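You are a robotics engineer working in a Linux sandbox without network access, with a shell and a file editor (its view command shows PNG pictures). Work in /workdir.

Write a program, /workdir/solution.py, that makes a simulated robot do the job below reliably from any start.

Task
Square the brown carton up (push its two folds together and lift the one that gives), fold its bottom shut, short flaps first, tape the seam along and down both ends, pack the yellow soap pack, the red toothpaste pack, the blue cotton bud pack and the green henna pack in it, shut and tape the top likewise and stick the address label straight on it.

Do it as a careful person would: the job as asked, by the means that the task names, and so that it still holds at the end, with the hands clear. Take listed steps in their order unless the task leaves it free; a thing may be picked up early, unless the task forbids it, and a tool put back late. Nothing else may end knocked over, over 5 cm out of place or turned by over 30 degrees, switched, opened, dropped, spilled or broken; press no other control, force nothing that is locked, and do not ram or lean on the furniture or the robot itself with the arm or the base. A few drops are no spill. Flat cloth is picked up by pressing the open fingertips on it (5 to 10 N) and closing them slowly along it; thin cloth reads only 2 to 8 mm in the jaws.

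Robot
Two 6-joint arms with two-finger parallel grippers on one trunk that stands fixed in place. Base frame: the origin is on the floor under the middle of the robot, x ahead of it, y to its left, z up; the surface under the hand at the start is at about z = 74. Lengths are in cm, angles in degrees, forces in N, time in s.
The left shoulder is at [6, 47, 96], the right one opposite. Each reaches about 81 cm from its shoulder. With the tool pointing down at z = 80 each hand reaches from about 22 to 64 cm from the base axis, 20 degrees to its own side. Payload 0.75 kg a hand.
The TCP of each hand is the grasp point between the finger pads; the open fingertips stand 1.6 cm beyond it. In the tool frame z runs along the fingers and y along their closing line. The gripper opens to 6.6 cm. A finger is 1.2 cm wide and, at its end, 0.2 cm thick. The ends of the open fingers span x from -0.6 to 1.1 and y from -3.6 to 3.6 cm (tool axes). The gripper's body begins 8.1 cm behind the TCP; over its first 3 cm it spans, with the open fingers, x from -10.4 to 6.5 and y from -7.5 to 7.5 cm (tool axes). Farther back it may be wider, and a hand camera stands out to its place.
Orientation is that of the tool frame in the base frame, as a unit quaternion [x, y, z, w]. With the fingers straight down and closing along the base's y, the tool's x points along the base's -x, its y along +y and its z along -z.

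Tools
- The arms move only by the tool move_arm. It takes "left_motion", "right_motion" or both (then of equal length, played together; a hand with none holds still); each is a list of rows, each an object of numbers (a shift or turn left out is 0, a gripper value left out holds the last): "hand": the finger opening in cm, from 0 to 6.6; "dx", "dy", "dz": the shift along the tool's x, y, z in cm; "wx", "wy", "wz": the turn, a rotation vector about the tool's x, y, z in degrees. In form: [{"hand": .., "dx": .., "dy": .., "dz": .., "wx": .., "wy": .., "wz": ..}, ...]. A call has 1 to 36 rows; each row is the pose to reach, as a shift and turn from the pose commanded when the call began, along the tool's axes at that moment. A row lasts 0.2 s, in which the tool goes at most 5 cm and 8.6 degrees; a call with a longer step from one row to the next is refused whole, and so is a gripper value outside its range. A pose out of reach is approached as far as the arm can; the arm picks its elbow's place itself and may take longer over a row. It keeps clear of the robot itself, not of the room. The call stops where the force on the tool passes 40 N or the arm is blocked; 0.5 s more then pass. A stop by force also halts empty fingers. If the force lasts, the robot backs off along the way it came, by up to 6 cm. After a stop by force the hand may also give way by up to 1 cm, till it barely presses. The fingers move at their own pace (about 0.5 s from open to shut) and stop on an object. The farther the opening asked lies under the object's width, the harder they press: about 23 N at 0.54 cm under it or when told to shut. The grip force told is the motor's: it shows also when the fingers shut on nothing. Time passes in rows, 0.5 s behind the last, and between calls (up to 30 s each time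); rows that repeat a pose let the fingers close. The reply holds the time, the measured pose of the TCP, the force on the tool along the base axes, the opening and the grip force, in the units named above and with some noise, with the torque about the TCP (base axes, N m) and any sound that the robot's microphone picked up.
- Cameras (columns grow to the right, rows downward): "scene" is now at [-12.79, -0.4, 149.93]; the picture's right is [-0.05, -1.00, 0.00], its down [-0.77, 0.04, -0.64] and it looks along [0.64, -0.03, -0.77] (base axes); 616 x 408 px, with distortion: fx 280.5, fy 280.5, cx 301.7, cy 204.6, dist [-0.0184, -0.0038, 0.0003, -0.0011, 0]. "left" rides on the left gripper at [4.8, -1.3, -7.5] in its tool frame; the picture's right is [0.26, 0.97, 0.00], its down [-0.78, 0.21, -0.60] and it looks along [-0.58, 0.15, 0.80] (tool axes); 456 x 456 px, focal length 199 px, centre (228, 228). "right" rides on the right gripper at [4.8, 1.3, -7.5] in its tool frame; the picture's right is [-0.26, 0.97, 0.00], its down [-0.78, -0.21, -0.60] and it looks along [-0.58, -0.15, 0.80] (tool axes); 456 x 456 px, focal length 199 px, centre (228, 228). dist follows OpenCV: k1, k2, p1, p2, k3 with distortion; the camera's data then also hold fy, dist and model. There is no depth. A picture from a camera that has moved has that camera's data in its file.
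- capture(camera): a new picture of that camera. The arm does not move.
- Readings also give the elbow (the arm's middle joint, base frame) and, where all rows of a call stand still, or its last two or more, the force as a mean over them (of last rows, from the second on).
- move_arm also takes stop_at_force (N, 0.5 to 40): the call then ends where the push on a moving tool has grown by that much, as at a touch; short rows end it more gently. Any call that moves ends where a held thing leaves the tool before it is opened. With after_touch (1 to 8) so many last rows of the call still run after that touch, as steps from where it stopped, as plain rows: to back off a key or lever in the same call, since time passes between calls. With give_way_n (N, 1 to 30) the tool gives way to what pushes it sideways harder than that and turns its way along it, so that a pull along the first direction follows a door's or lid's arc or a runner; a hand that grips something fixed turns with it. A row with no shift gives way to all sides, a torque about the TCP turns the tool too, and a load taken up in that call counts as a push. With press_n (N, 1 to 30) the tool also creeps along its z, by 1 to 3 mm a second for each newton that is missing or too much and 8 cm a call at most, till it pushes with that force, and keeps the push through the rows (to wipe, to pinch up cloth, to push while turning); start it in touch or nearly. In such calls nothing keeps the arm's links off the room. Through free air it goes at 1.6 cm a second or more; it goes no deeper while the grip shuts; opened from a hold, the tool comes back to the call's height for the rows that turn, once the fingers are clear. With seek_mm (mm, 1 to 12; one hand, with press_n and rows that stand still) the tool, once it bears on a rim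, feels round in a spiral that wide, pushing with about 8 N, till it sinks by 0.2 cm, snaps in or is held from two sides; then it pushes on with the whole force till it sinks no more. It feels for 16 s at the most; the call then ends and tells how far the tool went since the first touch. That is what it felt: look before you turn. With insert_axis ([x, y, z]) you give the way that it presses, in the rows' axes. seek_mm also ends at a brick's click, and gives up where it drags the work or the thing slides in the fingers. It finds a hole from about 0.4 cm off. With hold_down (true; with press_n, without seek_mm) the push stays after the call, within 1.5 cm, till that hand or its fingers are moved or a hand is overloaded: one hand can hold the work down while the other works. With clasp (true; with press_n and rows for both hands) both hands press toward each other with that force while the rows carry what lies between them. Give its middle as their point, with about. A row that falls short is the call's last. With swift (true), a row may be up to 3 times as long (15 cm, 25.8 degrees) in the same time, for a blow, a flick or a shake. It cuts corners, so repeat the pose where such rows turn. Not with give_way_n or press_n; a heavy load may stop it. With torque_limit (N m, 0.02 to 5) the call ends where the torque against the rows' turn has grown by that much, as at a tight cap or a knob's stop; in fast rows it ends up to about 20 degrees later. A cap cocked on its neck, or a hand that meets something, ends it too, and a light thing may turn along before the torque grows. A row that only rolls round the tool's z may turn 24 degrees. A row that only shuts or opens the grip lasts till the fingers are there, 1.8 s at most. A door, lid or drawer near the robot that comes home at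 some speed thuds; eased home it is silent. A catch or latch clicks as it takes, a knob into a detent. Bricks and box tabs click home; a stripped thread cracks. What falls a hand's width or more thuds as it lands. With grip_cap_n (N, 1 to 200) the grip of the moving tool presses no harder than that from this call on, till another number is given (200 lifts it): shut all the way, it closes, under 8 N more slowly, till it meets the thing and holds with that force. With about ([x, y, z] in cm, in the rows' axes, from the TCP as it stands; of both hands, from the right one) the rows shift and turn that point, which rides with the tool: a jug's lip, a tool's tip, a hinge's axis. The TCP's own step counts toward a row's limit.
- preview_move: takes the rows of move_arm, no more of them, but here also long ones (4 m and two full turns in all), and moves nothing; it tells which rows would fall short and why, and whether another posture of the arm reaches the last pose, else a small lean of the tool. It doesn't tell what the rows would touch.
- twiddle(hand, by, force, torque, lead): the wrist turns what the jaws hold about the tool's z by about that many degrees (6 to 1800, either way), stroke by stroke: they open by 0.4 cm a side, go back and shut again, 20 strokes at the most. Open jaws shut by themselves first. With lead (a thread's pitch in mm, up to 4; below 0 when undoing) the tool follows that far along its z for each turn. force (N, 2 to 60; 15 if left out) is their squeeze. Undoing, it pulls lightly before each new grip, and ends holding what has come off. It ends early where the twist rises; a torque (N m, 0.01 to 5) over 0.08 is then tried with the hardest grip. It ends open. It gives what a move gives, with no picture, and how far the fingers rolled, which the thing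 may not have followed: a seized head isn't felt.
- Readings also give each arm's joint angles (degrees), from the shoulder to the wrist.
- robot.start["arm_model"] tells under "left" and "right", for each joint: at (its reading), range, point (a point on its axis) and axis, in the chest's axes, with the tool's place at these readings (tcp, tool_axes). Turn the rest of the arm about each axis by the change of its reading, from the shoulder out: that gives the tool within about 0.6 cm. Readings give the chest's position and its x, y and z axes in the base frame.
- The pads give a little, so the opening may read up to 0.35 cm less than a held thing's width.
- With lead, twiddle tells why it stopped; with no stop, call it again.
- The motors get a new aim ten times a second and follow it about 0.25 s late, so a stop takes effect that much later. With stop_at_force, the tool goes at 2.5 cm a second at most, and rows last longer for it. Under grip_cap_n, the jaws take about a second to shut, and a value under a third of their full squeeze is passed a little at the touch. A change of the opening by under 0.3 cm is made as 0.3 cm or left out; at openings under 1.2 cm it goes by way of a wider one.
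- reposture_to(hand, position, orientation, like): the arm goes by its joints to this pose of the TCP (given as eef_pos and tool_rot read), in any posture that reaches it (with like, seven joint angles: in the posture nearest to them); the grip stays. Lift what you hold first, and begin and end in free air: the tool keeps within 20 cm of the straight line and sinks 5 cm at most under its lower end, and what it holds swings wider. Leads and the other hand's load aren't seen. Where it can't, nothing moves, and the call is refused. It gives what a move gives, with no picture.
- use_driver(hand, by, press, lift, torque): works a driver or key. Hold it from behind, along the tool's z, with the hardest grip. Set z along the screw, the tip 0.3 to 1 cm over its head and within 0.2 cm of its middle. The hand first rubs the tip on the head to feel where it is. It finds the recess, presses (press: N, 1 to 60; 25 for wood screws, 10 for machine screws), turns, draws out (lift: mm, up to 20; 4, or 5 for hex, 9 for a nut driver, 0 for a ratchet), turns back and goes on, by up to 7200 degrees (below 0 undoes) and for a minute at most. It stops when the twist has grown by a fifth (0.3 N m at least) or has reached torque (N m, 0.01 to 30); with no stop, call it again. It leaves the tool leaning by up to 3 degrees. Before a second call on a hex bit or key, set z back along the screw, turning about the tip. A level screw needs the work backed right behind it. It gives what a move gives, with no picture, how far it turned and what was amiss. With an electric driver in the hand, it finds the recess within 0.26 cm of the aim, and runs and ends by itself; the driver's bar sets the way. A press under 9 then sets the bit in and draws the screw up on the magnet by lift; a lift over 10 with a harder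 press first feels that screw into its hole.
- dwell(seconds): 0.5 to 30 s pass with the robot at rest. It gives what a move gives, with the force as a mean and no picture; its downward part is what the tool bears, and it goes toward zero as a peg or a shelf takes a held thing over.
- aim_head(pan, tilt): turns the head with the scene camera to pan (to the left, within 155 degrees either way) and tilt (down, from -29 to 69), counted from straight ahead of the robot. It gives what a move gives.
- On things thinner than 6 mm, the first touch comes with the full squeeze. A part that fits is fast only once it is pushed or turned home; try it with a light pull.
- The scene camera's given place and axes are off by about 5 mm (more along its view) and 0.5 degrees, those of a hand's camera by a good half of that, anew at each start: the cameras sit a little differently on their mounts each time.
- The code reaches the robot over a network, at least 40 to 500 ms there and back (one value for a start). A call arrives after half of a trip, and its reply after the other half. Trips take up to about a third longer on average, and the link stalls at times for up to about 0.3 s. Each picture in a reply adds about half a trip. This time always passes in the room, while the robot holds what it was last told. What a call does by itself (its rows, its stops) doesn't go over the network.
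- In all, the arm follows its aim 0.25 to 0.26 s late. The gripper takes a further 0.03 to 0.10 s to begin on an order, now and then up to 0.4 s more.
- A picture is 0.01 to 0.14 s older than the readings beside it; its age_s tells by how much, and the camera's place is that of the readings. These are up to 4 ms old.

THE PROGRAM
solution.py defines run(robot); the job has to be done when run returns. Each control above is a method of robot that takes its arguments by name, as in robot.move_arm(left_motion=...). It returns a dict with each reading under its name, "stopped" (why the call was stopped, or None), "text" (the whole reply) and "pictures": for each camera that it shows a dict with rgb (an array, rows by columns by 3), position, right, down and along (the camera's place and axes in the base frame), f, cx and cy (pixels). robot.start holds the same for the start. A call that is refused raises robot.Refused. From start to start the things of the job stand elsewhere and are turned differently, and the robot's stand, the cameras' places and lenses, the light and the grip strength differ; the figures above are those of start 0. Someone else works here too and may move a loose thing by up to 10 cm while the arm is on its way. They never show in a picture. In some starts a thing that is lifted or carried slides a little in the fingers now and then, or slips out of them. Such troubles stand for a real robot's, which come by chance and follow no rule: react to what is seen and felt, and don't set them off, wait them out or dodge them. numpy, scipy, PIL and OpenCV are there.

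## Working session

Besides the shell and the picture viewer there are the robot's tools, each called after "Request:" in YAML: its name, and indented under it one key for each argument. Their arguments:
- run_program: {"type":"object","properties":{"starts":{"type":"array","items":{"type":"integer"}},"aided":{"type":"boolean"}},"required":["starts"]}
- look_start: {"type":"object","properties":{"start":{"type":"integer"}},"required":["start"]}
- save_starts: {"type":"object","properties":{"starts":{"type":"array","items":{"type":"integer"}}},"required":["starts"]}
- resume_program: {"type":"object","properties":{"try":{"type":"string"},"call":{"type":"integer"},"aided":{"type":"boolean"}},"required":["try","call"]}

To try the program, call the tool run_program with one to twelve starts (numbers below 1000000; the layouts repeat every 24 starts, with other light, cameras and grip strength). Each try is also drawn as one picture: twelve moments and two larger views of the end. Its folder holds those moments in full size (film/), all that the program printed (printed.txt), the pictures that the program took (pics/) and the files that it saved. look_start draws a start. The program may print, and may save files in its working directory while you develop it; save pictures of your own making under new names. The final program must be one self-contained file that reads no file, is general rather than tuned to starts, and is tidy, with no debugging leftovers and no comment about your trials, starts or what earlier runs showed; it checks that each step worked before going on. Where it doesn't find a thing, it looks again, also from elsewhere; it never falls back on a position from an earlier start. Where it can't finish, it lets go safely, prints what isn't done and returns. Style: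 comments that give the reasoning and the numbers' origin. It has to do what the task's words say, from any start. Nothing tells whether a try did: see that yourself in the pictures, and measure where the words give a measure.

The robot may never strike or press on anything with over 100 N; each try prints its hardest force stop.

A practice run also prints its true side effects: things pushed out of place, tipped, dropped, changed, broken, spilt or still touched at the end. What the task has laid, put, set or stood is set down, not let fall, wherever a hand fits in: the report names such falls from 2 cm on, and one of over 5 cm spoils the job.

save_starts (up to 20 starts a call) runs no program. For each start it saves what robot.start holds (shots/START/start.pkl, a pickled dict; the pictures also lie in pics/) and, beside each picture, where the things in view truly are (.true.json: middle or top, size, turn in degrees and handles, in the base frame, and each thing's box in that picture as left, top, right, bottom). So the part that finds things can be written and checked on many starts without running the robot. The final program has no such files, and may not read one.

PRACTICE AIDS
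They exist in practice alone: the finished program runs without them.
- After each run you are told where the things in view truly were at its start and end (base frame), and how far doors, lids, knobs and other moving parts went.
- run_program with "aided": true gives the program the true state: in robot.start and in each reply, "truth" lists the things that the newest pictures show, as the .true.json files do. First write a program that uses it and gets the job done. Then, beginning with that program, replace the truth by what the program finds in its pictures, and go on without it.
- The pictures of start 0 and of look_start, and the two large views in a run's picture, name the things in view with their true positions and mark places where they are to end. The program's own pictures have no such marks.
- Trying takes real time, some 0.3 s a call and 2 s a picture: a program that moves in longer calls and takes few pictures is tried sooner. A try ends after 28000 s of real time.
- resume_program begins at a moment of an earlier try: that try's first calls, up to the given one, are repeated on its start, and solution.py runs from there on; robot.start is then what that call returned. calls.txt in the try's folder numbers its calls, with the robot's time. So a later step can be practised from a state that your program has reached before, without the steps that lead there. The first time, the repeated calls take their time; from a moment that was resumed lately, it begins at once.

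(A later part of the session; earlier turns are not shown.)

Request:
run_program:
  starts: [136,137,138,139,140,141,142,143,144,145,146,147]

```text
start 136: the program ran to its end; ended at 1068 s after 423 calls; force stops 0; side effects: none; picture: runs/095_start136/film.png
truly, at the start (base frame, cm): brown carton middle [48.8, 4.1, 74.2], turned -100.0 degrees; yellow soap pack middle [49.5, 27.4, 76.4], turned 86.0 degrees; brown carton inside top [44.6, 4.8, 81.8], turned -100.0 degrees; red toothpaste pack middle [40.7, 30.4, 76.4], turned 86.0 degrees; blue cotton bud pack middle [41.8, 45.5, 76.6], turned 86.0 degrees; green henna pack middle [50.6, 42.4, 76.5], turned 86.0 degrees; address label middle [57.4, -49.4, 82.3], turned -93.0 degrees; brown carton back bottom flap middle [37.8, -9.2, 75.1], turned to 0.0 degrees (shut 90.0, open 0.0); beige parts board middle [46.1, 36.2, 74.4], turned -4.0 degrees; brown carton front bottom flap middle [40.3, 5.6, 74.2], turned to 0.0 degrees (shut 90.0, open 0.0); brown carton back wall middle [46.3, -10.6, 75.1], turned to 178.0 degrees (shut 90.0, open 0.0); brown carton left bottom flap middle [41.2, 9.0, 74.8], turned to 0.0 degrees (shut 90.0, open 0.0); brown carton left wall middle [49.4, 7.6, 74.8], turned to 2.0 degrees (shut 90.0, open 0.0); brown carton back top flap middle [54.8, -12.1, 75.1], turned to 0.0 degrees (shut 90.0, open 0.0); brown carton front top flap middle [57.3, 2.7, 74.2], turned to 0.0 degrees (shut 90.0, open 0.0); brown carton left top flap middle [57.5, 6.2, 74.8], turned to 0.0 degrees (shut 90.0, open 0.0)
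truly, at the end (base frame, cm): brown carton middle [43.3, -15.2, 79.0], turned 180.0 degrees; yellow soap pack middle [40.6, -4.4, 76.2], turned 177.0 degrees; red toothpaste pack middle [40.0, -10.5, 76.3], turned 178.0 degrees; blue cotton bud pack middle [41.1, -4.1, 79.6], turned 180.0 degrees; green henna pack middle [40.6, -11.0, 79.6], turned 179.0 degrees; address label middle [44.0, -11.2, 84.0], turned -89.0 degrees; red tape gun middle [54.9, -34.3, 77.7], turned -2.0 degrees; black parts board middle [54.2, -42.3, 74.4], turned -93.0 degrees; label feeder middle [60.0, -49.5, 78.5], turned -93.0 degrees; brown carton front top flap middle [43.3, -11.3, 83.8], turned to 90.3 degrees (shut 90.0, open 0.0); beige parts board middle [46.1, 36.2, 74.4], turned -4.0 degrees; brown carton right top flap middle [35.7, -7.3, 83.4], turned to 90.0 degrees (shut 90.0, open 0.0); brown carton left top flap middle [50.4, -7.7, 83.1], turned to 94.4 degrees (shut 90.0, open 0.0); brown carton front bottom flap middle [43.3, -11.3, 74.2], turned to 90.0 degrees (shut 90.0, open 0.0); brown carton back top flap middle [42.7, -3.6, 83.8], turned to 90.2 degrees (shut 90.0, open 0.0); brown carton right wall middle [31.8, -7.4, 79.0], turned to 87.6 degrees (shut 90.0, open 0.0)
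truly, parts that move: brown carton back bottom flap turns from 90 (shut) to 0 (open) degrees: 0 at the start, 0 to 90.4 on the way, 90 at the end; brown carton front bottom flap turns from 90 (shut) to 0 (open) degrees: 0 at the start, 0 to 90.4 on the way, 90 at the end; brown carton back wall turns from 90 (shut) to 0 (open) degrees: 178 at the start, 45 to 178 on the way, 92.4 at the end; brown carton left bottom flap turns from 90 (shut) to 0 (open) degrees: 0 at the start, 0 to 156.4 on the way, 89.7 at the end; brown carton left wall turns from 90 (shut) to 0 (open) degrees: 2 at the start, 2 to 135 on the way, 87.6 at the end; brown carton back top flap turns from 90 (shut) to 0 (open) degrees: 0 at the start, -102.1 to 90.4 on the way, 90.2 at the end; brown carton front top flap turns from 90 (shut) to 0 (open) degrees: 0 at the start, -98.5 to 90.5 on the way, 90.3 at the end; brown carton left top flap turns from 90 (shut) to 0 (open) degrees: 0 at the start, -0.8 to 158.9 on the way, 94.4 at the end
The carton is packed, taped and labelled.

start 137: the program ran to its end; ended at 898 s after 426 calls; force stops 0; side effects: none; picture: runs/095_start137/film.png
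truly, at the start (base frame, cm): brown carton middle [37.0, 6.1, 74.2], turned -97.0 degrees; yellow soap pack middle [30.3, 26.8, 76.4], turned 0.0 degrees; brown carton inside top [32.8, 6.6, 81.8], turned -97.0 degrees; red toothpaste pack middle [32.6, 35.8, 76.4], turned 0.0 degrees; blue cotton bud pack middle [47.8, 35.8, 76.6], turned 0.0 degrees; green henna pack middle [45.3, 26.8, 76.5], turned 0.0 degrees; address label middle [43.9, -46.1, 82.3], turned -94.0 degrees; brown carton back wall middle [35.3, -8.8, 75.1], turned to 178.0 degrees (shut 90.0, open 0.0); brown carton back bottom flap middle [26.7, -7.8, 75.1], turned to 0.0 degrees (shut 90.0, open 0.0); brown carton left wall middle [37.4, 9.6, 74.8], turned to 2.0 degrees (shut 90.0, open 0.0); brown carton back top flap middle [43.8, -9.8, 75.1], turned to 0.0 degrees (shut 90.0, open 0.0); brown carton front bottom flap middle [28.4, 7.1, 74.2], turned to 0.0 degrees (shut 90.0, open 0.0); brown carton front top flap middle [45.6, 5.1, 74.2], turned to 0.0 degrees (shut 90.0, open 0.0); brown carton left bottom flap middle [29.2, 10.5, 74.8], turned to 0.0 degrees (shut 90.0, open 0.0); brown carton left top flap middle [45.6, 8.6, 74.8], turned to 0.0 degrees (shut 90.0, open 0.0); beige parts board middle [38.8, 30.8, 74.4], turned -90.0 degrees
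truly, at the end (base frame, cm): brown carton middle [42.9, -15.5, 79.0], turned 179.0 degrees; yellow soap pack middle [40.3, -4.3, 76.2], turned -3.0 degrees; brown carton inside top [42.9, -7.8, 74.8], turned 179.0 degrees; red toothpaste pack middle [40.4, -11.5, 76.3], turned 0.0 degrees; blue cotton bud pack middle [41.2, -2.9, 79.6], turned -3.0 degrees; green henna pack middle [40.3, -11.1, 79.6], turned -3.0 degrees; address label middle [42.8, -10.9, 84.0], turned -91.0 degrees; label feeder middle [46.5, -46.3, 78.5], turned -94.0 degrees; red tape gun middle [41.7, -32.2, 77.7], turned -1.0 degrees; black parts board middle [40.9, -38.8, 74.4], turned -94.0 degrees; brown carton front top flap middle [42.9, -11.6, 83.8], turned to 90.3 degrees (shut 90.0, open 0.0); beige parts board middle [38.8, 30.8, 74.4], turned -90.0 degrees; yellow t-shirt middle [61.9, 51.3, 77.4], its own corners (two of the hem, then the upper outer ends) [[57.9, 49.2, 74.5], [61.6, 49.0, 74.6], [68.2, 43.3, 74.5], [61.8, 57.4, 77.9]], the middle of its top edge [66.5, 53.6, 74.6], 19% lying open; white wash tub middle [61.8, 50.1, 78.0], turned -90.0 degrees; brown carton right top flap middle [35.3, -7.6, 83.4], turned to 90.0 degrees (shut 90.0, open 0.0); brown carton left top flap middle [50.0, -8.0, 83.3], turned to 91.1 degrees (shut 90.0, open 0.0)
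truly, parts that move: brown carton back wall turns from 90 (shut) to 0 (open) degrees: 178 at the start, 45 to 178 on the way, 92.3 at the end; brown carton back bottom flap turns from 90 (shut) to 0 (open) degrees: 0 at the start, 0 to 90.5 on the way, 90 at the end; brown carton left wall turns from 90 (shut) to 0 (open) degrees: 2 at the start, 2 to 135 on the way, 87.7 at the end; brown carton back top flap turns from 90 (shut) to 0 (open) degrees: 0 at the start, -102.6 to 90.4 on the way, 90.1 at the end; brown carton front bottom flap turns from 90 (shut) to 0 (open) degrees: 0 at the start, 0 to 90.4 on the way, 90 at the end; brown carton front top flap turns from 90 (shut) to 0 (open) degrees: 0 at the start, -99.2 to 90.6 on the way, 90.3 at the end; brown carton left bottom flap turns from 90 (shut) to 0 (open) degrees: 0 at the start, 0 to 159.3 on the way, 89.7 at the end; brown carton left top flap turns from 90 (shut) to 0 (open) degrees: 0 at the start, 0 to 152.6 on the way, 91.1 at the end
The carton is packed, taped and labelled.

start 138: the program ran to its end; ended at 1126 s after 459 calls; force stops 0; side effects: none; picture: runs/095_start138/film.png
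truly, at the start (base frame, cm): yellow soap pack middle [42.6, 25.5, 76.4], turned 1.0 degrees; brown carton inside top [43.4, 6.4, 81.8], turned -100.0 degrees; red toothpaste pack middle [44.8, 34.5, 76.4], turned 1.0 degrees; blue cotton bud pack middle [60.0, 34.7, 76.6], turned 1.0 degrees; green henna pack middle [57.6, 25.7, 76.5], turned 1.0 degrees; address label middle [55.3, -45.7, 82.3], turned -83.0 degrees; brown carton back bottom flap middle [36.4, -7.5, 75.1], turned to 0.0 degrees (shut 90.0, open 0.0); brown carton back wall middle [44.9, -9.1, 75.1], turned to 178.0 degrees (shut 90.0, open 0.0); brown carton front bottom flap middle [39.1, 7.2, 74.2], turned to 0.0 degrees (shut 90.0, open 0.0); brown carton left bottom flap middle [40.1, 10.6, 74.8], turned to 0.0 degrees (shut 90.0, open 0.0); brown carton left wall middle [48.2, 9.1, 74.8], turned to 2.0 degrees (shut 90.0, open 0.0); brown carton back top flap middle [53.3, -10.6, 75.1], turned to 0.0 degrees (shut 90.0, open 0.0); beige parts board middle [51.1, 29.6, 74.4], turned -89.0 degrees; brown carton front top flap middle [56.1, 4.1, 74.2], turned to 0.0 degrees (shut 90.0, open 0.0); brown carton left top flap middle [56.3, 7.6, 74.8], turned to 0.0 degrees (shut 90.0, open 0.0); red tape gun middle [50.1, -32.4, 77.7], turned 7.0 degrees
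truly, at the end (base frame, cm): brown carton middle [41.4, -15.9, 79.0], turned -180.0 degrees; yellow soap pack middle [39.3, -5.0, 76.2], turned -6.0 degrees; red toothpaste pack middle [38.5, -11.7, 76.3], turned 0.0 degrees; blue cotton bud pack middle [39.8, -3.7, 79.6], turned -5.0 degrees; green henna pack middle [38.9, -11.6, 79.6], turned -1.0 degrees; address label middle [41.5, -11.5, 84.0], turned -90.0 degrees; red tape gun middle [50.3, -32.3, 77.7], turned 10.0 degrees; black parts board middle [51.0, -39.2, 74.4], turned -83.0 degrees; label feeder middle [58.0, -45.4, 78.5], turned -83.0 degrees; brown carton front top flap middle [41.3, -12.1, 83.8], turned to 90.3 degrees (shut 90.0, open 0.0); beige parts board middle [51.1, 29.6, 74.4], turned -89.0 degrees; brown carton right top flap middle [33.8, -8.2, 83.4], turned to 90.0 degrees (shut 90.0, open 0.0); brown carton left top flap middle [48.6, -8.2, 83.2], turned to 93.8 degrees (shut 90.0, open 0.0); brown carton front bottom flap middle [41.3, -12.1, 74.2], turned to 90.0 degrees (shut 90.0, open 0.0); brown carton back top flap middle [41.1, -4.4, 83.8], turned to 90.1 degrees (shut 90.0, open 0.0); brown carton right wall middle [30.0, -8.3, 79.0], turned to 89.3 degrees (shut 90.0, open 0.0)
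truly, parts that move: brown carton back bottom flap turns from 90 (shut) to 0 (open) degrees: 0 at the start, 0 to 90.8 on the way, 90 at the end; brown carton back wall turns from 90 (shut) to 0 (open) degrees: 178 at the start, 45 to 178 on the way, 90.7 at the end; brown carton front bottom flap turns from 90 (shut) to 0 (open) degrees: 0 at the start, 0 to 90.6 on the way, 90 at the end; brown carton left bottom flap turns from 90 (shut) to 0 (open) degrees: 0 at the start, 0 to 159.1 on the way, 89.7 at the end; brown carton left wall turns from 90 (shut) to 0 (open) degrees: 2 at the start, 2 to 135 on the way, 89.3 at the end; brown carton back top flap turns from 90 (shut) to 0 (open) degrees: 0 at the start, -102.7 to 90.6 on the way, 90.1 at the end; brown carton front top flap turns from 90 (shut) to 0 (open) degrees: 0 at the start, -99 to 91.4 on the way, 90.3 at the end; brown carton left top flap turns from 90 (shut) to 0 (open) degrees: 0 at the start, -1.5 to 157 on the way, 93.8 at the end
taping: stopped in row 3 (right hand): the held thing left the tool; the commanded pose is now the measured one
The carton is packed, taped and labelled.

start 139: the program ran to its end; ended at 884 s after 431 calls; force stops 0; side effects: none; picture: runs/095_start139/film.png
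truly, at the start (base frame, cm): brown carton middle [47.7, 1.5, 74.2], turned -90.0 degrees; yellow soap pack middle [40.3, 21.8, 76.4], turned 0.0 degrees; brown carton inside top [43.5, 1.5, 81.8], turned -90.0 degrees; red toothpaste pack middle [42.6, 30.8, 76.4], turned 0.0 degrees; blue cotton bud pack middle [57.8, 30.8, 76.6], turned 0.0 degrees; green henna pack middle [55.3, 21.8, 76.5], turned 0.0 degrees; address label middle [52.3, -48.0, 82.3], turned -90.0 degrees; beige parts board middle [48.8, 25.8, 74.4], turned -90.0 degrees; brown carton back bottom flap middle [39.1, -13.5, 75.1], turned to 0.0 degrees (shut 90.0, open 0.0); brown carton front bottom flap middle [39.1, 1.5, 74.2], turned to 0.0 degrees (shut 90.0, open 0.0); brown carton back wall middle [47.7, -13.5, 75.1], turned to 178.0 degrees (shut 90.0, open 0.0); brown carton left bottom flap middle [39.5, 5.0, 74.8], turned to 0.0 degrees (shut 90.0, open 0.0); brown carton left wall middle [47.7, 5.0, 74.8], turned to 2.0 degrees (shut 90.0, open 0.0); brown carton left top flap middle [56.0, 5.0, 74.8], turned to 0.0 degrees (shut 90.0, open 0.0); brown carton back top flap middle [56.4, -13.5, 75.1], turned to 0.0 degrees (shut 90.0, open 0.0); brown carton front top flap middle [56.4, 1.5, 74.2], turned to 0.0 degrees (shut 90.0, open 0.0)
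truly, at the end (base frame, cm): brown carton middle [42.3, -15.8, 79.0], turned -180.0 degrees; yellow soap pack middle [39.8, -5.0, 76.2], turned 0.0 degrees; brown carton inside top [42.2, -8.1, 74.8], turned -180.0 degrees; red toothpaste pack middle [39.3, -11.5, 76.3], turned 0.0 degrees; blue cotton bud pack middle [40.5, -4.6, 79.6], turned 0.0 degrees; green henna pack middle [39.7, -11.5, 79.6], turned -2.0 degrees; address label middle [42.4, -11.3, 84.0], turned -89.0 degrees; red tape gun middle [49.5, -33.8, 77.7], turned -1.0 degrees; black parts board middle [48.8, -41.0, 74.4], turned -90.0 degrees; label feeder middle [54.9, -48.0, 78.5], turned -90.0 degrees; brown carton front top flap middle [42.3, -12.0, 83.8], turned to 90.3 degrees (shut 90.0, open 0.0); brown carton right top flap middle [34.6, -8.0, 83.4], turned to 90.0 degrees (shut 90.0, open 0.0); brown carton left top flap middle [49.3, -8.2, 83.1], turned to 94.5 degrees (shut 90.0, open 0.0); beige parts board middle [48.8, 25.8, 74.4], turned -90.0 degrees; brown carton front bottom flap middle [42.3, -12.0, 74.2], turned to 90.0 degrees (shut 90.0, open 0.0); brown carton back top flap middle [41.6, -4.3, 83.8], turned to 90.1 degrees (shut 90.0, open 0.0)
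truly, parts that move: brown carton back bottom flap turns from 90 (shut) to 0 (open) degrees: 0 at the start, 0 to 90.5 on the way, 90 at the end; brown carton front bottom flap turns from 90 (shut) to 0 (open) degrees: 0 at the start, 0 to 90.4 on the way, 90 at the end; brown carton back wall turns from 90 (shut) to 0 (open) degrees: 178 at the start, 45 to 178 on the way, 92.5 at the end; brown carton left bottom flap turns from 90 (shut) to 0 (open) degrees: 0 at the start, 0 to 156.7 on the way, 89.7 at the end; brown carton left wall turns from 90 (shut) to 0 (open) degrees: 2 at the start, 2 to 135 on the way, 87.5 at the end; brown carton left top flap turns from 90 (shut) to 0 (open) degrees: 0 at the start, -0.7 to 158.4 on the way, 94.5 at the end; brown carton back top flap turns from 90 (shut) to 0 (open) degrees: 0 at the start, -100.4 to 90.4 on the way, 90.1 at the end; brown carton front top flap turns from 90 (shut) to 0 (open) degrees: 0 at the start, -100.6 to 90.6 on the way, 90.3 at the end
The carton is packed, taped and labelled.

start 140: the program ran to its end; ended at 912 s after 431 calls; force stops 0; side effects: none; picture: runs/095_start140/film.png
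truly, at the start (base frame, cm): brown carton middle [37.7, 5.7, 74.2], turned -106.0 degrees; yellow soap pack middle [32.4, 25.9, 76.4], turned 2.0 degrees; brown carton inside top [33.6, 6.8, 81.8], turned -106.0 degrees; red toothpaste pack middle [34.5, 34.9, 76.4], turned 2.0 degrees; blue cotton bud pack middle [49.7, 35.3, 76.6], turned 2.0 degrees; green henna pack middle [47.4, 26.3, 76.5], turned 2.0 degrees; address label middle [44.8, -47.8, 82.3], turned -87.0 degrees; brown carton back bottom flap middle [25.3, -6.4, 75.1], turned to 0.0 degrees (shut 90.0, open 0.0); beige parts board middle [40.8, 30.1, 74.4], turned -88.0 degrees; brown carton back wall middle [33.6, -8.7, 75.1], turned to 178.0 degrees (shut 90.0, open 0.0); brown carton front bottom flap middle [29.4, 8.1, 74.2], turned to 0.0 degrees (shut 90.0, open 0.0); brown carton left bottom flap middle [30.7, 11.3, 74.8], turned to 0.0 degrees (shut 90.0, open 0.0); brown carton left wall middle [38.6, 9.1, 74.8], turned to 2.0 degrees (shut 90.0, open 0.0); brown carton back top flap middle [41.9, -11.1, 75.1], turned to 0.0 degrees (shut 90.0, open 0.0); brown carton front top flap middle [46.0, 3.3, 74.2], turned to 0.0 degrees (shut 90.0, open 0.0); brown carton left top flap middle [46.6, 6.8, 74.8], turned to 0.0 degrees (shut 90.0, open 0.0)
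truly, at the end (base frame, cm): brown carton middle [42.4, -15.6, 79.0], turned 179.0 degrees; yellow soap pack middle [40.4, -4.5, 76.2], turned -6.0 degrees; brown carton inside top [42.6, -7.9, 74.8], turned 179.0 degrees; red toothpaste pack middle [39.9, -11.3, 76.3], turned -2.0 degrees; blue cotton bud pack middle [40.9, -3.3, 79.6], turned -9.0 degrees; green henna pack middle [39.9, -11.1, 79.6], turned -3.0 degrees; address label middle [42.5, -11.1, 84.0], turned -92.0 degrees; red tape gun middle [41.6, -33.5, 77.7], turned 3.0 degrees; label feeder middle [47.4, -47.6, 78.5], turned -87.0 degrees; black parts board middle [40.9, -40.9, 74.4], turned -87.0 degrees; brown carton front top flap middle [42.5, -11.7, 83.8], turned to 90.3 degrees (shut 90.0, open 0.0); beige parts board middle [40.8, 30.1, 74.4], turned -88.0 degrees; yellow t-shirt middle [61.9, 51.2, 77.4], its own corners (two of the hem, then the upper outer ends) [[57.9, 49.0, 74.5], [61.6, 48.8, 74.6], [68.2, 43.3, 74.5], [61.7, 57.3, 77.8]], the middle of its top edge [66.5, 53.5, 74.6], 19% lying open; white wash tub middle [61.8, 50.0, 78.0], turned -90.0 degrees; brown carton right top flap middle [35.1, -7.7, 83.4], turned to 90.0 degrees (shut 90.0, open 0.0); brown carton left top flap middle [49.8, -8.1, 83.0], turned to 96.8 degrees (shut 90.0, open 0.0)
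truly, parts that move: brown carton back bottom flap turns from 90 (shut) to 0 (open) degrees: 0 at the start, 0 to 90.8 on the way, 90 at the end; brown carton back wall turns from 90 (shut) to 0 (open) degrees: 178 at the start, 45 to 178 on the way, 91 at the end; brown carton front bottom flap turns from 90 (shut) to 0 (open) degrees: 0 at the start, 0 to 90.6 on the way, 90 at the end; brown carton left bottom flap turns from 90 (shut) to 0 (open) degrees: 0 at the start, 0 to 160.3 on the way, 89.7 at the end; brown carton left wall turns from 90 (shut) to 0 (open) degrees: 2 at the start, 2 to 135 on the way, 89 at the end; brown carton back top flap turns from 90 (shut) to 0 (open) degrees: 0 at the start, -103.9 to 90.7 on the way, 90.2 at the end; brown carton front top flap turns from 90 (shut) to 0 (open) degrees: 0 at the start, -99.6 to 91.4 on the way, 90.3 at the end; brown carton left top flap turns from 90 (shut) to 0 (open) degrees: 0 at the start, 0 to 163.4 on the way, 96.8 at the end
The carton is packed, taped and labelled.

start 141: the program ran to its end; ended at 928 s after 436 calls; force stops 0; side effects: none; picture: runs/095_start141/film.png
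truly, at the start (base frame, cm): yellow soap pack middle [35.3, 21.8, 76.4], turned 0.0 degrees; brown carton inside top [42.5, 1.9, 81.8], turned -105.0 degrees; red toothpaste pack middle [37.6, 30.8, 76.4], turned 0.0 degrees; blue cotton bud pack middle [52.8, 30.8, 76.6], turned 0.0 degrees; green henna pack middle [50.3, 21.8, 76.5], turned 0.0 degrees; address label middle [48.4, -48.6, 82.3], turned -91.0 degrees; brown carton back bottom flap middle [34.2, -11.4, 75.1], turned to 0.0 degrees (shut 90.0, open 0.0); brown carton back wall middle [42.6, -13.7, 75.1], turned to 178.0 degrees (shut 90.0, open 0.0); brown carton front bottom flap middle [38.2, 3.0, 74.2], turned to 0.0 degrees (shut 90.0, open 0.0); brown carton left bottom flap middle [39.5, 6.3, 74.8], turned to 0.0 degrees (shut 90.0, open 0.0); brown carton back top flap middle [50.9, -16.0, 75.1], turned to 0.0 degrees (shut 90.0, open 0.0); beige parts board middle [43.8, 25.8, 74.4], turned -90.0 degrees; brown carton left wall middle [47.4, 4.1, 74.8], turned to 2.0 degrees (shut 90.0, open 0.0); brown carton front top flap middle [54.8, -1.5, 74.2], turned to 0.0 degrees (shut 90.0, open 0.0); brown carton left top flap middle [55.4, 2.0, 74.8], turned to 0.0 degrees (shut 90.0, open 0.0); red tape gun middle [45.1, -34.7, 77.7], turned -1.0 degrees
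truly, at the end (base frame, cm): brown carton middle [42.3, -16.0, 79.0], turned 179.0 degrees; yellow soap pack middle [40.4, -5.3, 76.2], turned -6.0 degrees; red toothpaste pack middle [41.0, -11.8, 76.3], turned -2.0 degrees; blue cotton bud pack middle [41.0, -3.7, 79.6], turned -2.0 degrees; green henna pack middle [40.4, -11.6, 79.6], turned -3.0 degrees; address label middle [43.4, -11.7, 84.0], turned -92.0 degrees; red tape gun middle [46.3, -34.3, 77.7], turned 0.0 degrees; label feeder middle [51.0, -48.7, 78.5], turned -91.0 degrees; black parts board middle [45.0, -41.6, 74.4], turned -91.0 degrees; brown carton front top flap middle [42.4, -12.1, 83.8], turned to 90.3 degrees (shut 90.0, open 0.0); brown carton right top flap middle [35.2, -8.2, 83.4], turned to 90.0 degrees (shut 90.0, open 0.0); brown carton left top flap middle [50.0, -8.4, 83.1], turned to 94.5 degrees (shut 90.0, open 0.0); beige parts board middle [43.8, 25.8, 74.4], turned -90.0 degrees; brown carton front bottom flap middle [42.4, -12.1, 74.2], turned to 90.0 degrees (shut 90.0, open 0.0); yellow t-shirt middle [66.9, 46.2, 77.4], its own corners (two of the hem, then the upper outer ends) [[62.9, 44.0, 74.5], [66.6, 43.8, 74.6], [73.2, 38.3, 74.5], [66.7, 52.3, 77.8]], the middle of its top edge [71.5, 48.5, 74.6], 19% lying open; brown carton back top flap middle [42.8, -4.4, 83.8], turned to 90.2 degrees (shut 90.0, open 0.0)
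truly, parts that move: brown carton back bottom flap turns from 90 (shut) to 0 (open) degrees: 0 at the start, 0 to 90.7 on the way, 90 at the end; brown carton back wall turns from 90 (shut) to 0 (open) degrees: 178 at the start, 45 to 178 on the way, 89 at the end; brown carton front bottom flap turns from 90 (shut) to 0 (open) degrees: 0 at the start, 0 to 90.6 on the way, 90 at the end; brown carton left bottom flap turns from 90 (shut) to 0 (open) degrees: 0 at the start, 0 to 156.6 on the way, 89.7 at the end; brown carton back top flap turns from 90 (shut) to 0 (open) degrees: 0 at the start, -99.2 to 90.4 on the way, 90.2 at the end; brown carton left wall turns from 90 (shut) to 0 (open) degrees: 2 at the start, 2 to 135 on the way, 91 at the end; brown carton front top flap turns from 90 (shut) to 0 (open) degrees: 0 at the start, -96.6 to 91 on the way, 90.3 at the end; brown carton left top flap turns from 90 (shut) to 0 (open) degrees: 0 at the start, 0 to 158.3 on the way, 94.5 at the end
The carton is packed, taped and labelled.

start 142: the program ran to its end; ended at 887 s after 425 calls; force stops 0; side effects: none; picture: runs/095_start142/film.png
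truly, at the start (base frame, cm): brown carton middle [44.9, 6.7, 74.2], turned -101.0 degrees; yellow soap pack middle [40.3, 26.8, 76.4], turned 0.0 degrees; brown carton inside top [40.7, 7.5, 81.8], turned -101.0 degrees; red toothpaste pack middle [42.6, 35.8, 76.4], turned 0.0 degrees; blue cotton bud pack middle [57.8, 35.8, 76.6], turned 0.0 degrees; green henna pack middle [55.3, 26.8, 76.5], turned 0.0 degrees; address label middle [56.0, -47.4, 82.3], turned -89.0 degrees; brown carton back bottom flap middle [33.4, -6.3, 75.1], turned to 0.0 degrees (shut 90.0, open 0.0); brown carton back wall middle [41.9, -8.0, 75.1], turned to 178.0 degrees (shut 90.0, open 0.0); brown carton front bottom flap middle [36.4, 8.4, 74.2], turned to 0.0 degrees (shut 90.0, open 0.0); beige parts board middle [48.8, 30.8, 74.4], turned -90.0 degrees; brown carton left bottom flap middle [37.5, 11.8, 74.8], turned to 0.0 degrees (shut 90.0, open 0.0); brown carton back top flap middle [50.4, -9.7, 75.1], turned to 0.0 degrees (shut 90.0, open 0.0); brown carton left wall middle [45.6, 10.2, 74.8], turned to 2.0 degrees (shut 90.0, open 0.0); brown carton front top flap middle [53.3, 5.0, 74.2], turned to 0.0 degrees (shut 90.0, open 0.0); brown carton left top flap middle [53.6, 8.5, 74.8], turned to 0.0 degrees (shut 90.0, open 0.0)
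truly, at the end (base frame, cm): brown carton middle [42.5, -16.4, 79.0], turned 179.0 degrees; yellow soap pack middle [39.9, -5.6, 76.2], turned -3.0 degrees; brown carton inside top [42.7, -8.7, 74.8], turned 179.0 degrees; red toothpaste pack middle [39.8, -12.3, 76.3], turned -2.0 degrees; blue cotton bud pack middle [40.9, -5.2, 79.6], turned -4.0 degrees; green henna pack middle [39.7, -12.1, 79.6], turned -3.0 degrees; address label middle [42.3, -11.7, 84.0], turned -91.0 degrees; red tape gun middle [52.3, -33.0, 77.7], turned 3.0 degrees; black parts board middle [52.4, -40.5, 74.4], turned -89.0 degrees; label feeder middle [58.6, -47.4, 78.5], turned -89.0 degrees; brown carton front top flap middle [42.6, -12.5, 83.8], turned to 90.3 degrees (shut 90.0, open 0.0); beige parts board middle [48.8, 30.8, 74.4], turned -90.0 degrees; brown carton right top flap middle [35.0, -8.4, 83.4], turned to 90.0 degrees (shut 90.0, open 0.0); brown carton left top flap middle [49.8, -9.0, 83.3], turned to 92.2 degrees (shut 90.0, open 0.0); brown carton front bottom flap middle [42.6, -12.5, 74.2], turned to 90.0 degrees (shut 90.0, open 0.0); brown carton back top flap middle [42.2, -4.8, 83.8], turned to 90.1 degrees (shut 90.0, open 0.0)
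truly, parts that move: brown carton back bottom flap turns from 90 (shut) to 0 (open) degrees: 0 at the start, 0 to 90.6 on the way, 90 at the end; brown carton back wall turns from 90 (shut) to 0 (open) degrees: 178 at the start, 45 to 178 on the way, 92.1 at the end; brown carton front bottom flap turns from 90 (shut) to 0 (open) degrees: 0 at the start, 0 to 90.5 on the way, 90 at the end; brown carton left bottom flap turns from 90 (shut) to 0 (open) degrees: 0 at the start, 0 to 158.8 on the way, 89.7 at the end; brown carton back top flap turns from 90 (shut) to 0 (open) degrees: 0 at the start, -101 to 90.4 on the way, 90.1 at the end; brown carton left wall turns from 90 (shut) to 0 (open) degrees: 2 at the start, 2 to 135 on the way, 87.9 at the end; brown carton front top flap turns from 90 (shut) to 0 (open) degrees: 0 at the start, -98.1 to 90.6 on the way, 90.3 at the end; brown carton left top flap turns from 90 (shut) to 0 (open) degrees: 0 at the start, 0 to 155.3 on the way, 92.2 at the end
The carton is packed, taped and labelled.

start 143: the program ran to its end; ended at 1021 s after 426 calls; force stops 0; side effects: none; picture: runs/095_start143/film.png
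truly, at the start (base frame, cm): brown carton middle [49.7, 6.1, 74.2], turned -99.0 degrees; yellow soap pack middle [41.0, 26.4, 76.4], turned 0.0 degrees; brown carton inside top [45.6, 6.8, 81.8], turned -99.0 degrees; red toothpaste pack middle [43.4, 35.3, 76.4], turned 0.0 degrees; blue cotton bud pack middle [58.6, 35.2, 76.6], turned 0.0 degrees; green henna pack middle [56.0, 26.2, 76.5], turned 0.0 degrees; address label middle [51.2, -46.8, 82.3], turned -90.0 degrees; brown carton back bottom flap middle [38.9, -7.4, 75.1], turned to 0.0 degrees (shut 90.0, open 0.0); brown carton back wall middle [47.4, -8.7, 75.1], turned to 178.0 degrees (shut 90.0, open 0.0); brown carton front bottom flap middle [41.2, 7.4, 74.2], turned to 0.0 degrees (shut 90.0, open 0.0); beige parts board middle [49.6, 30.3, 74.4], turned -90.0 degrees; brown carton left bottom flap middle [42.1, 10.8, 74.8], turned to 0.0 degrees (shut 90.0, open 0.0); brown carton left wall middle [50.2, 9.6, 74.8], turned to 2.0 degrees (shut 90.0, open 0.0); brown carton back top flap middle [56.0, -10.0, 75.1], turned to 0.0 degrees (shut 90.0, open 0.0); brown carton front top flap middle [58.2, 4.8, 74.2], turned to 0.0 degrees (shut 90.0, open 0.0); brown carton left top flap middle [58.4, 8.3, 74.8], turned to 0.0 degrees (shut 90.0, open 0.0)
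truly, at the end (base frame, cm): brown carton middle [42.8, -15.2, 79.0], turned -179.0 degrees; yellow soap pack middle [40.6, -4.1, 76.2], turned -5.0 degrees; brown carton inside top [42.7, -7.5, 74.8], turned -179.0 degrees; red toothpaste pack middle [40.5, -11.0, 76.3], turned -1.0 degrees; blue cotton bud pack middle [40.6, -2.8, 79.6], turned 0.0 degrees; green henna pack middle [40.3, -10.9, 79.6], turned -2.0 degrees; address label middle [43.0, -10.4, 84.0], turned -91.0 degrees; red tape gun middle [47.8, -32.5, 77.7], turned 0.0 degrees; label feeder middle [53.9, -46.8, 78.5], turned -90.0 degrees; black parts board middle [47.7, -39.8, 74.4], turned -90.0 degrees; brown carton front top flap middle [42.7, -11.4, 83.8], turned to 90.3 degrees (shut 90.0, open 0.0); beige parts board middle [49.6, 30.3, 74.4], turned -90.0 degrees; brown carton right top flap middle [35.3, -7.6, 83.4], turned to 90.0 degrees (shut 90.0, open 0.0); brown carton left top flap middle [50.0, -7.4, 83.1], turned to 94.5 degrees (shut 90.0, open 0.0); brown carton front bottom flap middle [42.7, -11.4, 74.2], turned to 90.0 degrees (shut 90.0, open 0.0); brown carton back top flap middle [42.5, -3.7, 83.8], turned to 90.1 degrees (shut 90.0, open 0.0)
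truly, parts that move: brown carton back bottom flap turns from 90 (shut) to 0 (open) degrees: 0 at the start, 0 to 90.8 on the way, 90 at the end; brown carton back wall turns from 90 (shut) to 0 (open) degrees: 178 at the start, 45 to 178 on the way, 90.4 at the end; brown carton front bottom flap turns from 90 (shut) to 0 (open) degrees: 0 at the start, 0 to 90.7 on the way, 90 at the end; brown carton left bottom flap turns from 90 (shut) to 0 (open) degrees: 0 at the start, 0 to 156.2 on the way, 89.7 at the end; brown carton left wall turns from 90 (shut) to 0 (open) degrees: 2 at the start, 2 to 135 on the way, 89.6 at the end; brown carton back top flap turns from 90 (shut) to 0 (open) degrees: 0 at the start, -101.6 to 90.9 on the way, 90.1 at the end; brown carton front top flap turns from 90 (shut) to 0 (open) degrees: 0 at the start, -98.2 to 91.3 on the way, 90.3 at the end; brown carton left top flap turns from 90 (shut) to 0 (open) degrees: 0 at the start, 0 to 157.8 on the way, 94.5 at the end
The carton is packed, taped and labelled.

start 144: the program ran to its end; ended at 1039 s after 432 calls; force stops 0; side effects: none; picture: runs/095_start144/film.png
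truly, at the start (base frame, cm): brown carton middle [39.5, 2.9, 74.2], turned -87.0 degrees; yellow soap pack middle [30.3, 21.8, 76.4], turned 0.0 degrees; brown carton inside top [35.3, 2.7, 81.8], turned -87.0 degrees; red toothpaste pack middle [32.6, 30.8, 76.4], turned 0.0 degrees; blue cotton bud pack middle [47.8, 30.8, 76.6], turned 0.0 degrees; green henna pack middle [45.3, 21.8, 76.5], turned 0.0 degrees; address label middle [41.5, -48.3, 82.3], turned -94.0 degrees; brown carton back bottom flap middle [31.6, -12.5, 75.1], turned to 0.0 degrees (shut 90.0, open 0.0); brown carton front bottom flap middle [30.9, 2.5, 74.2], turned to 0.0 degrees (shut 90.0, open 0.0); brown carton left bottom flap middle [31.1, 6.0, 74.8], turned to 0.0 degrees (shut 90.0, open 0.0); beige parts board middle [38.8, 25.8, 74.4], turned -90.0 degrees; brown carton back wall middle [40.2, -12.0, 75.1], turned to 178.0 degrees (shut 90.0, open 0.0); brown carton left wall middle [39.4, 6.4, 74.8], turned to 2.0 degrees (shut 90.0, open 0.0); brown carton back top flap middle [48.9, -11.6, 75.1], turned to 0.0 degrees (shut 90.0, open 0.0); brown carton left top flap middle [47.6, 6.8, 74.8], turned to 0.0 degrees (shut 90.0, open 0.0); brown carton front top flap middle [48.2, 3.3, 74.2], turned to 0.0 degrees (shut 90.0, open 0.0)
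truly, at the end (base frame, cm): brown carton middle [42.3, -15.3, 79.0], turned 179.0 degrees; yellow soap pack middle [40.1, -4.6, 76.2], turned -1.0 degrees; brown carton inside top [42.4, -7.6, 74.8], turned 179.0 degrees; red toothpaste pack middle [39.6, -11.1, 76.3], turned -1.0 degrees; blue cotton bud pack middle [40.8, -4.2, 79.6], turned -1.0 degrees; green henna pack middle [39.7, -11.1, 79.6], turned -1.0 degrees; address label middle [42.5, -11.4, 84.0], turned -90.0 degrees; red tape gun middle [40.0, -33.3, 77.7], turned -3.0 degrees; label feeder middle [44.1, -48.4, 78.5], turned -94.0 degrees; black parts board middle [38.5, -41.1, 74.4], turned -94.0 degrees; brown carton front top flap middle [42.3, -11.4, 83.8], turned to 90.3 degrees (shut 90.0, open 0.0); yellow t-shirt middle [61.9, 46.2, 77.4], its own corners (two of the hem, then the upper outer ends) [[57.9, 44.1, 74.5], [61.6, 43.9, 74.6], [68.2, 38.3, 74.5], [61.8, 52.4, 77.9]], the middle of its top edge [66.5, 48.6, 74.6], 19% lying open; brown carton right top flap middle [34.8, -7.4, 83.4], turned to 90.0 degrees (shut 90.0, open 0.0); brown carton left top flap middle [49.5, -7.8, 83.4], turned to 90.7 degrees (shut 90.0, open 0.0); white wash tub middle [61.8, 45.1, 78.0], turned -90.0 degrees; beige parts board middle [38.8, 25.8, 74.4], turned -90.0 degrees
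truly, parts that move: brown carton back bottom flap turns from 90 (shut) to 0 (open) degrees: 0 at the start, 0 to 90.6 on the way, 90 at the end; brown carton front bottom flap turns from 90 (shut) to 0 (open) degrees: 0 at the start, 0 to 90.4 on the way, 90 at the end; brown carton left bottom flap turns from 90 (shut) to 0 (open) degrees: 0 at the start, 0 to 159.3 on the way, 89.7 at the end; brown carton back wall turns from 90 (shut) to 0 (open) degrees: 178 at the start, 45 to 178 on the way, 91.9 at the end; brown carton left wall turns from 90 (shut) to 0 (open) degrees: 2 at the start, 2 to 135 on the way, 88.1 at the end; brown carton back top flap turns from 90 (shut) to 0 (open) degrees: 0 at the start, -101.7 to 90.5 on the way, 90.1 at the end; brown carton left top flap turns from 90 (shut) to 0 (open) degrees: 0 at the start, 0 to 156.9 on the way, 90.7 at the end; brown carton front top flap turns from 90 (shut) to 0 (open) degrees: 0 at the start, -95.6 to 90.8 on the way, 90.3 at the end
The carton is packed, taped and labelled.

start 145: the program ran to its end; ended at 906 s after 423 calls; force stops 0; side effects: none; picture: runs/095_start145/film.png
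truly, at the start (base frame, cm): brown carton middle [45.1, 6.3, 74.2], turned -80.0 degrees; yellow soap pack middle [42.9, 26.1, 76.4], turned 0.0 degrees; brown carton inside top [41.0, 5.6, 81.8], turned -80.0 degrees; red toothpaste pack middle [45.2, 35.1, 76.4], turned 0.0 degrees; blue cotton bud pack middle [60.4, 35.2, 76.6], turned 0.0 degrees; green henna pack middle [57.9, 26.2, 76.5], turned 0.0 degrees; address label middle [53.6, -48.1, 82.3], turned -96.0 degrees; brown carton back bottom flap middle [39.2, -9.9, 75.1], turned to 0.0 degrees (shut 90.0, open 0.0); brown carton back wall middle [47.7, -8.5, 75.1], turned to 178.0 degrees (shut 90.0, open 0.0); brown carton front bottom flap middle [36.6, 4.8, 74.2], turned to 0.0 degrees (shut 90.0, open 0.0); brown carton left bottom flap middle [36.4, 8.4, 74.8], turned to 0.0 degrees (shut 90.0, open 0.0); beige parts board middle [51.4, 30.1, 74.4], turned -90.0 degrees; brown carton left wall middle [44.5, 9.8, 74.8], turned to 2.0 degrees (shut 90.0, open 0.0); brown carton back top flap middle [56.2, -7.0, 75.1], turned to 0.0 degrees (shut 90.0, open 0.0); brown carton front top flap middle [53.6, 7.8, 74.2], turned to 0.0 degrees (shut 90.0, open 0.0); brown carton left top flap middle [52.7, 11.2, 74.8], turned to 0.0 degrees (shut 90.0, open 0.0)
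truly, at the end (base frame, cm): brown carton middle [41.7, -15.9, 79.0], turned 178.0 degrees; yellow soap pack middle [40.2, -4.9, 76.2], turned -6.0 degrees; brown carton inside top [42.0, -8.2, 74.8], turned 178.0 degrees; red toothpaste pack middle [39.4, -11.7, 76.3], turned -2.0 degrees; blue cotton bud pack middle [39.8, -3.5, 79.6], turned -8.0 degrees; green henna pack middle [39.2, -11.5, 79.6], turned -4.0 degrees; address label middle [42.0, -11.8, 84.0], turned -92.0 degrees; red tape gun middle [52.4, -33.7, 77.7], turned -7.0 degrees; black parts board middle [50.9, -40.8, 74.4], turned -96.0 degrees; label feeder middle [56.3, -48.4, 78.5], turned -96.0 degrees; brown carton front top flap middle [41.8, -12.1, 83.8], turned to 90.3 degrees (shut 90.0, open 0.0); beige parts board middle [51.4, 30.1, 74.4], turned -90.0 degrees; brown carton right top flap middle [34.5, -7.9, 83.4], turned to 90.0 degrees (shut 90.0, open 0.0); brown carton left top flap middle [49.2, -8.5, 83.4], turned to 90.1 degrees (shut 90.0, open 0.0); brown carton front bottom flap middle [41.8, -12.1, 74.2], turned to 90.0 degrees (shut 90.0, open 0.0); brown carton back top flap middle [41.9, -4.3, 83.8], turned to 90.3 degrees (shut 90.0, open 0.0)
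truly, parts that move: brown carton back bottom flap turns from 90 (shut) to 0 (open) degrees: 0 at the start, 0 to 90.9 on the way, 90 at the end; brown carton back wall turns from 90 (shut) to 0 (open) degrees: 178 at the start, 45 to 178 on the way, 91 at the end; brown carton front bottom flap turns from 90 (shut) to 0 (open) degrees: 0 at the start, 0 to 90.7 on the way, 90 at the end; brown carton left bottom flap turns from 90 (shut) to 0 (open) degrees: 0 at the start, 0 to 159.2 on the way, 89.7 at the end; brown carton left wall turns from 90 (shut) to 0 (open) degrees: 2 at the start, 2 to 135 on the way, 89 at the end; brown carton back top flap turns from 90 (shut) to 0 (open) degrees: 0 at the start, -101.5 to 90.7 on the way, 90.3 at the end; brown carton front top flap turns from 90 (shut) to 0 (open) degrees: 0 at the start, -98.1 to 91.2 on the way, 90.3 at the end; brown carton left top flap turns from 90 (shut) to 0 (open) degrees: 0 at the start, 0 to 156.7 on the way, 90.1 at the end
The carton is packed, taped and labelled.

start 146: the program ran to its end; ended at 1111 s after 483 calls; force stops 0; side effects: none; picture: runs/095_start146/film.png
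truly, at the start (base frame, cm): brown carton middle [42.7, 1.5, 74.2], turned -90.0 degrees; yellow soap pack middle [35.3, 21.8, 76.4], turned 0.0 degrees; brown carton inside top [38.5, 1.5, 81.8], turned -90.0 degrees; red toothpaste pack middle [37.6, 30.8, 76.4], turned 0.0 degrees; blue cotton bud pack middle [52.8, 30.8, 76.6], turned 0.0 degrees; green henna pack middle [50.3, 21.8, 76.5], turned 0.0 degrees; address label middle [47.3, -48.0, 82.3], turned -90.0 degrees; beige parts board middle [43.8, 25.8, 74.4], turned -90.0 degrees; brown carton back bottom flap middle [34.1, -13.5, 75.1], turned to 0.0 degrees (shut 90.0, open 0.0); brown carton front bottom flap middle [34.1, 1.5, 74.2], turned to 0.0 degrees (shut 90.0, open 0.0); brown carton left bottom flap middle [34.5, 5.0, 74.8], turned to 0.0 degrees (shut 90.0, open 0.0); brown carton back wall middle [42.7, -13.5, 75.1], turned to 178.0 degrees (shut 90.0, open 0.0); brown carton left wall middle [42.7, 5.0, 74.8], turned to 2.0 degrees (shut 90.0, open 0.0); brown carton left top flap middle [51.0, 5.0, 74.8], turned to 0.0 degrees (shut 90.0, open 0.0); brown carton back top flap middle [51.4, -13.5, 75.1], turned to 0.0 degrees (shut 90.0, open 0.0); brown carton front top flap middle [51.4, 1.5, 74.2], turned to 0.0 degrees (shut 90.0, open 0.0)
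truly, at the end (base frame, cm): brown carton middle [42.4, -16.0, 79.0], turned 179.0 degrees; yellow soap pack middle [40.7, -4.8, 76.2], turned -3.0 degrees; red toothpaste pack middle [40.4, -12.0, 76.3], turned -2.0 degrees; blue cotton bud pack middle [40.7, -3.6, 79.6], turned -6.0 degrees; green henna pack middle [40.1, -11.9, 79.6], turned -2.0 degrees; address label middle [42.4, -11.4, 84.0], turned -90.0 degrees; red tape gun middle [44.4, -34.5, 77.7], turned 3.0 degrees; label feeder middle [49.9, -48.0, 78.5], turned -90.0 degrees; black parts board middle [43.8, -41.0, 74.4], turned -90.0 degrees; brown carton front top flap middle [42.5, -12.2, 83.8], turned to 90.3 degrees (shut 90.0, open 0.0); brown carton right top flap middle [34.9, -8.0, 83.4], turned to 90.0 degrees (shut 90.0, open 0.0); brown carton left top flap middle [49.6, -8.7, 83.1], turned to 94.8 degrees (shut 90.0, open 0.0); beige parts board middle [43.8, 25.8, 74.4], turned -90.0 degrees; brown carton front bottom flap middle [42.5, -12.2, 74.2], turned to 90.0 degrees (shut 90.0, open 0.0); yellow t-shirt middle [66.9, 46.2, 77.4], its own corners (two of the hem, then the upper outer ends) [[62.9, 44.0, 74.5], [66.6, 43.8, 74.6], [73.2, 38.3, 74.5], [66.7, 52.3, 77.8]], the middle of its top edge [71.5, 48.5, 74.6], 19% lying open; brown carton back top flap middle [42.0, -4.5, 83.8], turned to 90.2 degrees (shut 90.0, open 0.0)
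truly, parts that move: brown carton back bottom flap turns from 90 (shut) to 0 (open) degrees: 0 at the start, 0 to 90.4 on the way, 90 at the end; brown carton front bottom flap turns from 90 (shut) to 0 (open) degrees: 0 at the start, 0 to 90.4 on the way, 90 at the end; brown carton left bottom flap turns from 90 (shut) to 0 (open) degrees: 0 at the start, 0 to 158.2 on the way, 89.7 at the end; brown carton back wall turns from 90 (shut) to 0 (open) degrees: 178 at the start, 45 to 178 on the way, 92.6 at the end; brown carton left wall turns from 90 (shut) to 0 (open) degrees: 2 at the start, 2 to 135 on the way, 87.4 at the end; brown carton left top flap turns from 90 (shut) to 0 (open) degrees: 0 at the start, 0 to 160.7 on the way, 94.8 at the end; brown carton back top flap turns from 90 (shut) to 0 (open) degrees: 0 at the start, -133.2 to 90.4 on the way, 90.2 at the end; brown carton front top flap turns from 90 (shut) to 0 (open) degrees: 0 at the start, -75.5 to 90.8 on the way, 90.3 at the end
The carton is packed, taped and labelled.

start 147: the program ran to its end; ended at 1021 s after 439 calls; force stops 0; side effects: none; picture: runs/095_start147/film.png
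truly, at the start (base frame, cm): yellow soap pack middle [43.1, 26.2, 76.4], turned 0.0 degrees; brown carton inside top [39.6, 4.3, 81.8], turned -81.0 degrees; red toothpaste pack middle [45.4, 35.1, 76.4], turned 0.0 degrees; blue cotton bud pack middle [60.6, 35.1, 76.6], turned 0.0 degrees; green henna pack middle [58.1, 26.1, 76.5], turned 0.0 degrees; address label middle [55.0, -48.0, 82.3], turned -93.0 degrees; brown carton back bottom flap middle [37.6, -11.2, 75.1], turned to 0.0 degrees (shut 90.0, open 0.0); brown carton front bottom flap middle [35.2, 3.6, 74.2], turned to 0.0 degrees (shut 90.0, open 0.0); brown carton back wall middle [46.1, -9.8, 75.1], turned to 178.0 degrees (shut 90.0, open 0.0); brown carton left bottom flap middle [35.0, 7.2, 74.8], turned to 0.0 degrees (shut 90.0, open 0.0); brown carton left wall middle [43.1, 8.5, 74.8], turned to 2.0 degrees (shut 90.0, open 0.0); brown carton back top flap middle [54.6, -8.4, 75.1], turned to 0.0 degrees (shut 90.0, open 0.0); brown carton front top flap middle [52.2, 6.4, 74.2], turned to 0.0 degrees (shut 90.0, open 0.0); brown carton left top flap middle [51.3, 9.8, 74.8], turned to 0.0 degrees (shut 90.0, open 0.0); red tape gun middle [52.1, -34.0, 77.7], turned -3.0 degrees; beige parts board middle [51.6, 30.1, 74.4], turned -90.0 degrees
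truly, at the end (base frame, cm): brown carton middle [42.2, -15.9, 79.0], turned 178.0 degrees; yellow soap pack middle [40.5, -5.4, 76.2], turned -7.0 degrees; brown carton inside top [42.5, -8.2, 74.8], turned 178.0 degrees; red toothpaste pack middle [40.0, -12.0, 76.3], turned -3.0 degrees; blue cotton bud pack middle [40.7, -3.5, 79.6], turned -7.0 degrees; green henna pack middle [39.5, -11.3, 79.6], turned -4.0 degrees; address label middle [42.7, -11.8, 84.0], turned -92.0 degrees; red tape gun middle [52.9, -34.3, 77.7], turned -4.0 degrees; black parts board middle [51.8, -40.8, 74.4], turned -93.0 degrees; label feeder middle [57.6, -48.1, 78.5], turned -93.0 degrees; brown carton front top flap middle [42.4, -12.1, 83.8], turned to 90.3 degrees (shut 90.0, open 0.0); beige parts board middle [51.6, 30.1, 74.4], turned -90.0 degrees; brown carton right top flap middle [35.0, -7.9, 83.4], turned to 90.0 degrees (shut 90.0, open 0.0); brown carton left top flap middle [49.7, -8.5, 83.4], turned to 90.0 degrees (shut 90.0, open 0.0); brown carton front bottom flap middle [42.4, -12.1, 74.2], turned to 90.0 degrees (shut 90.0, open 0.0); brown carton back top flap middle [42.3, -4.3, 83.8], turned to 90.2 degrees (shut 90.0, open 0.0)
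truly, parts that move: brown carton back bottom flap turns from 90 (shut) to 0 (open) degrees: 0 at the start, 0 to 90.8 on the way, 90 at the end; brown carton front bottom flap turns from 90 (shut) to 0 (open) degrees: 0 at the start, 0 to 90.6 on the way, 90 at the end; brown carton back wall turns from 90 (shut) to 0 (open) degrees: 178 at the start, 45 to 178 on the way, 91.3 at the end; brown carton left bottom flap turns from 90 (shut) to 0 (open) degrees: 0 at the start, 0 to 166 on the way, 89.7 at the end; brown carton left wall turns from 90 (shut) to 0 (open) degrees: 2 at the start, 2 to 135 on the way, 88.7 at the end; brown carton back top flap turns from 90 (shut) to 0 (open) degrees: 0 at the start, -100 to 90.6 on the way, 90.2 at the end; brown carton front top flap turns from 90 (shut) to 0 (open) degrees: 0 at the start, -99.3 to 91 on the way, 90.3 at the end; brown carton left top flap turns from 90 (shut) to 0 (open) degrees: 0 at the start, 0 to 158.5 on the way, 90 at the end
The carton is packed, taped and labelled.
```

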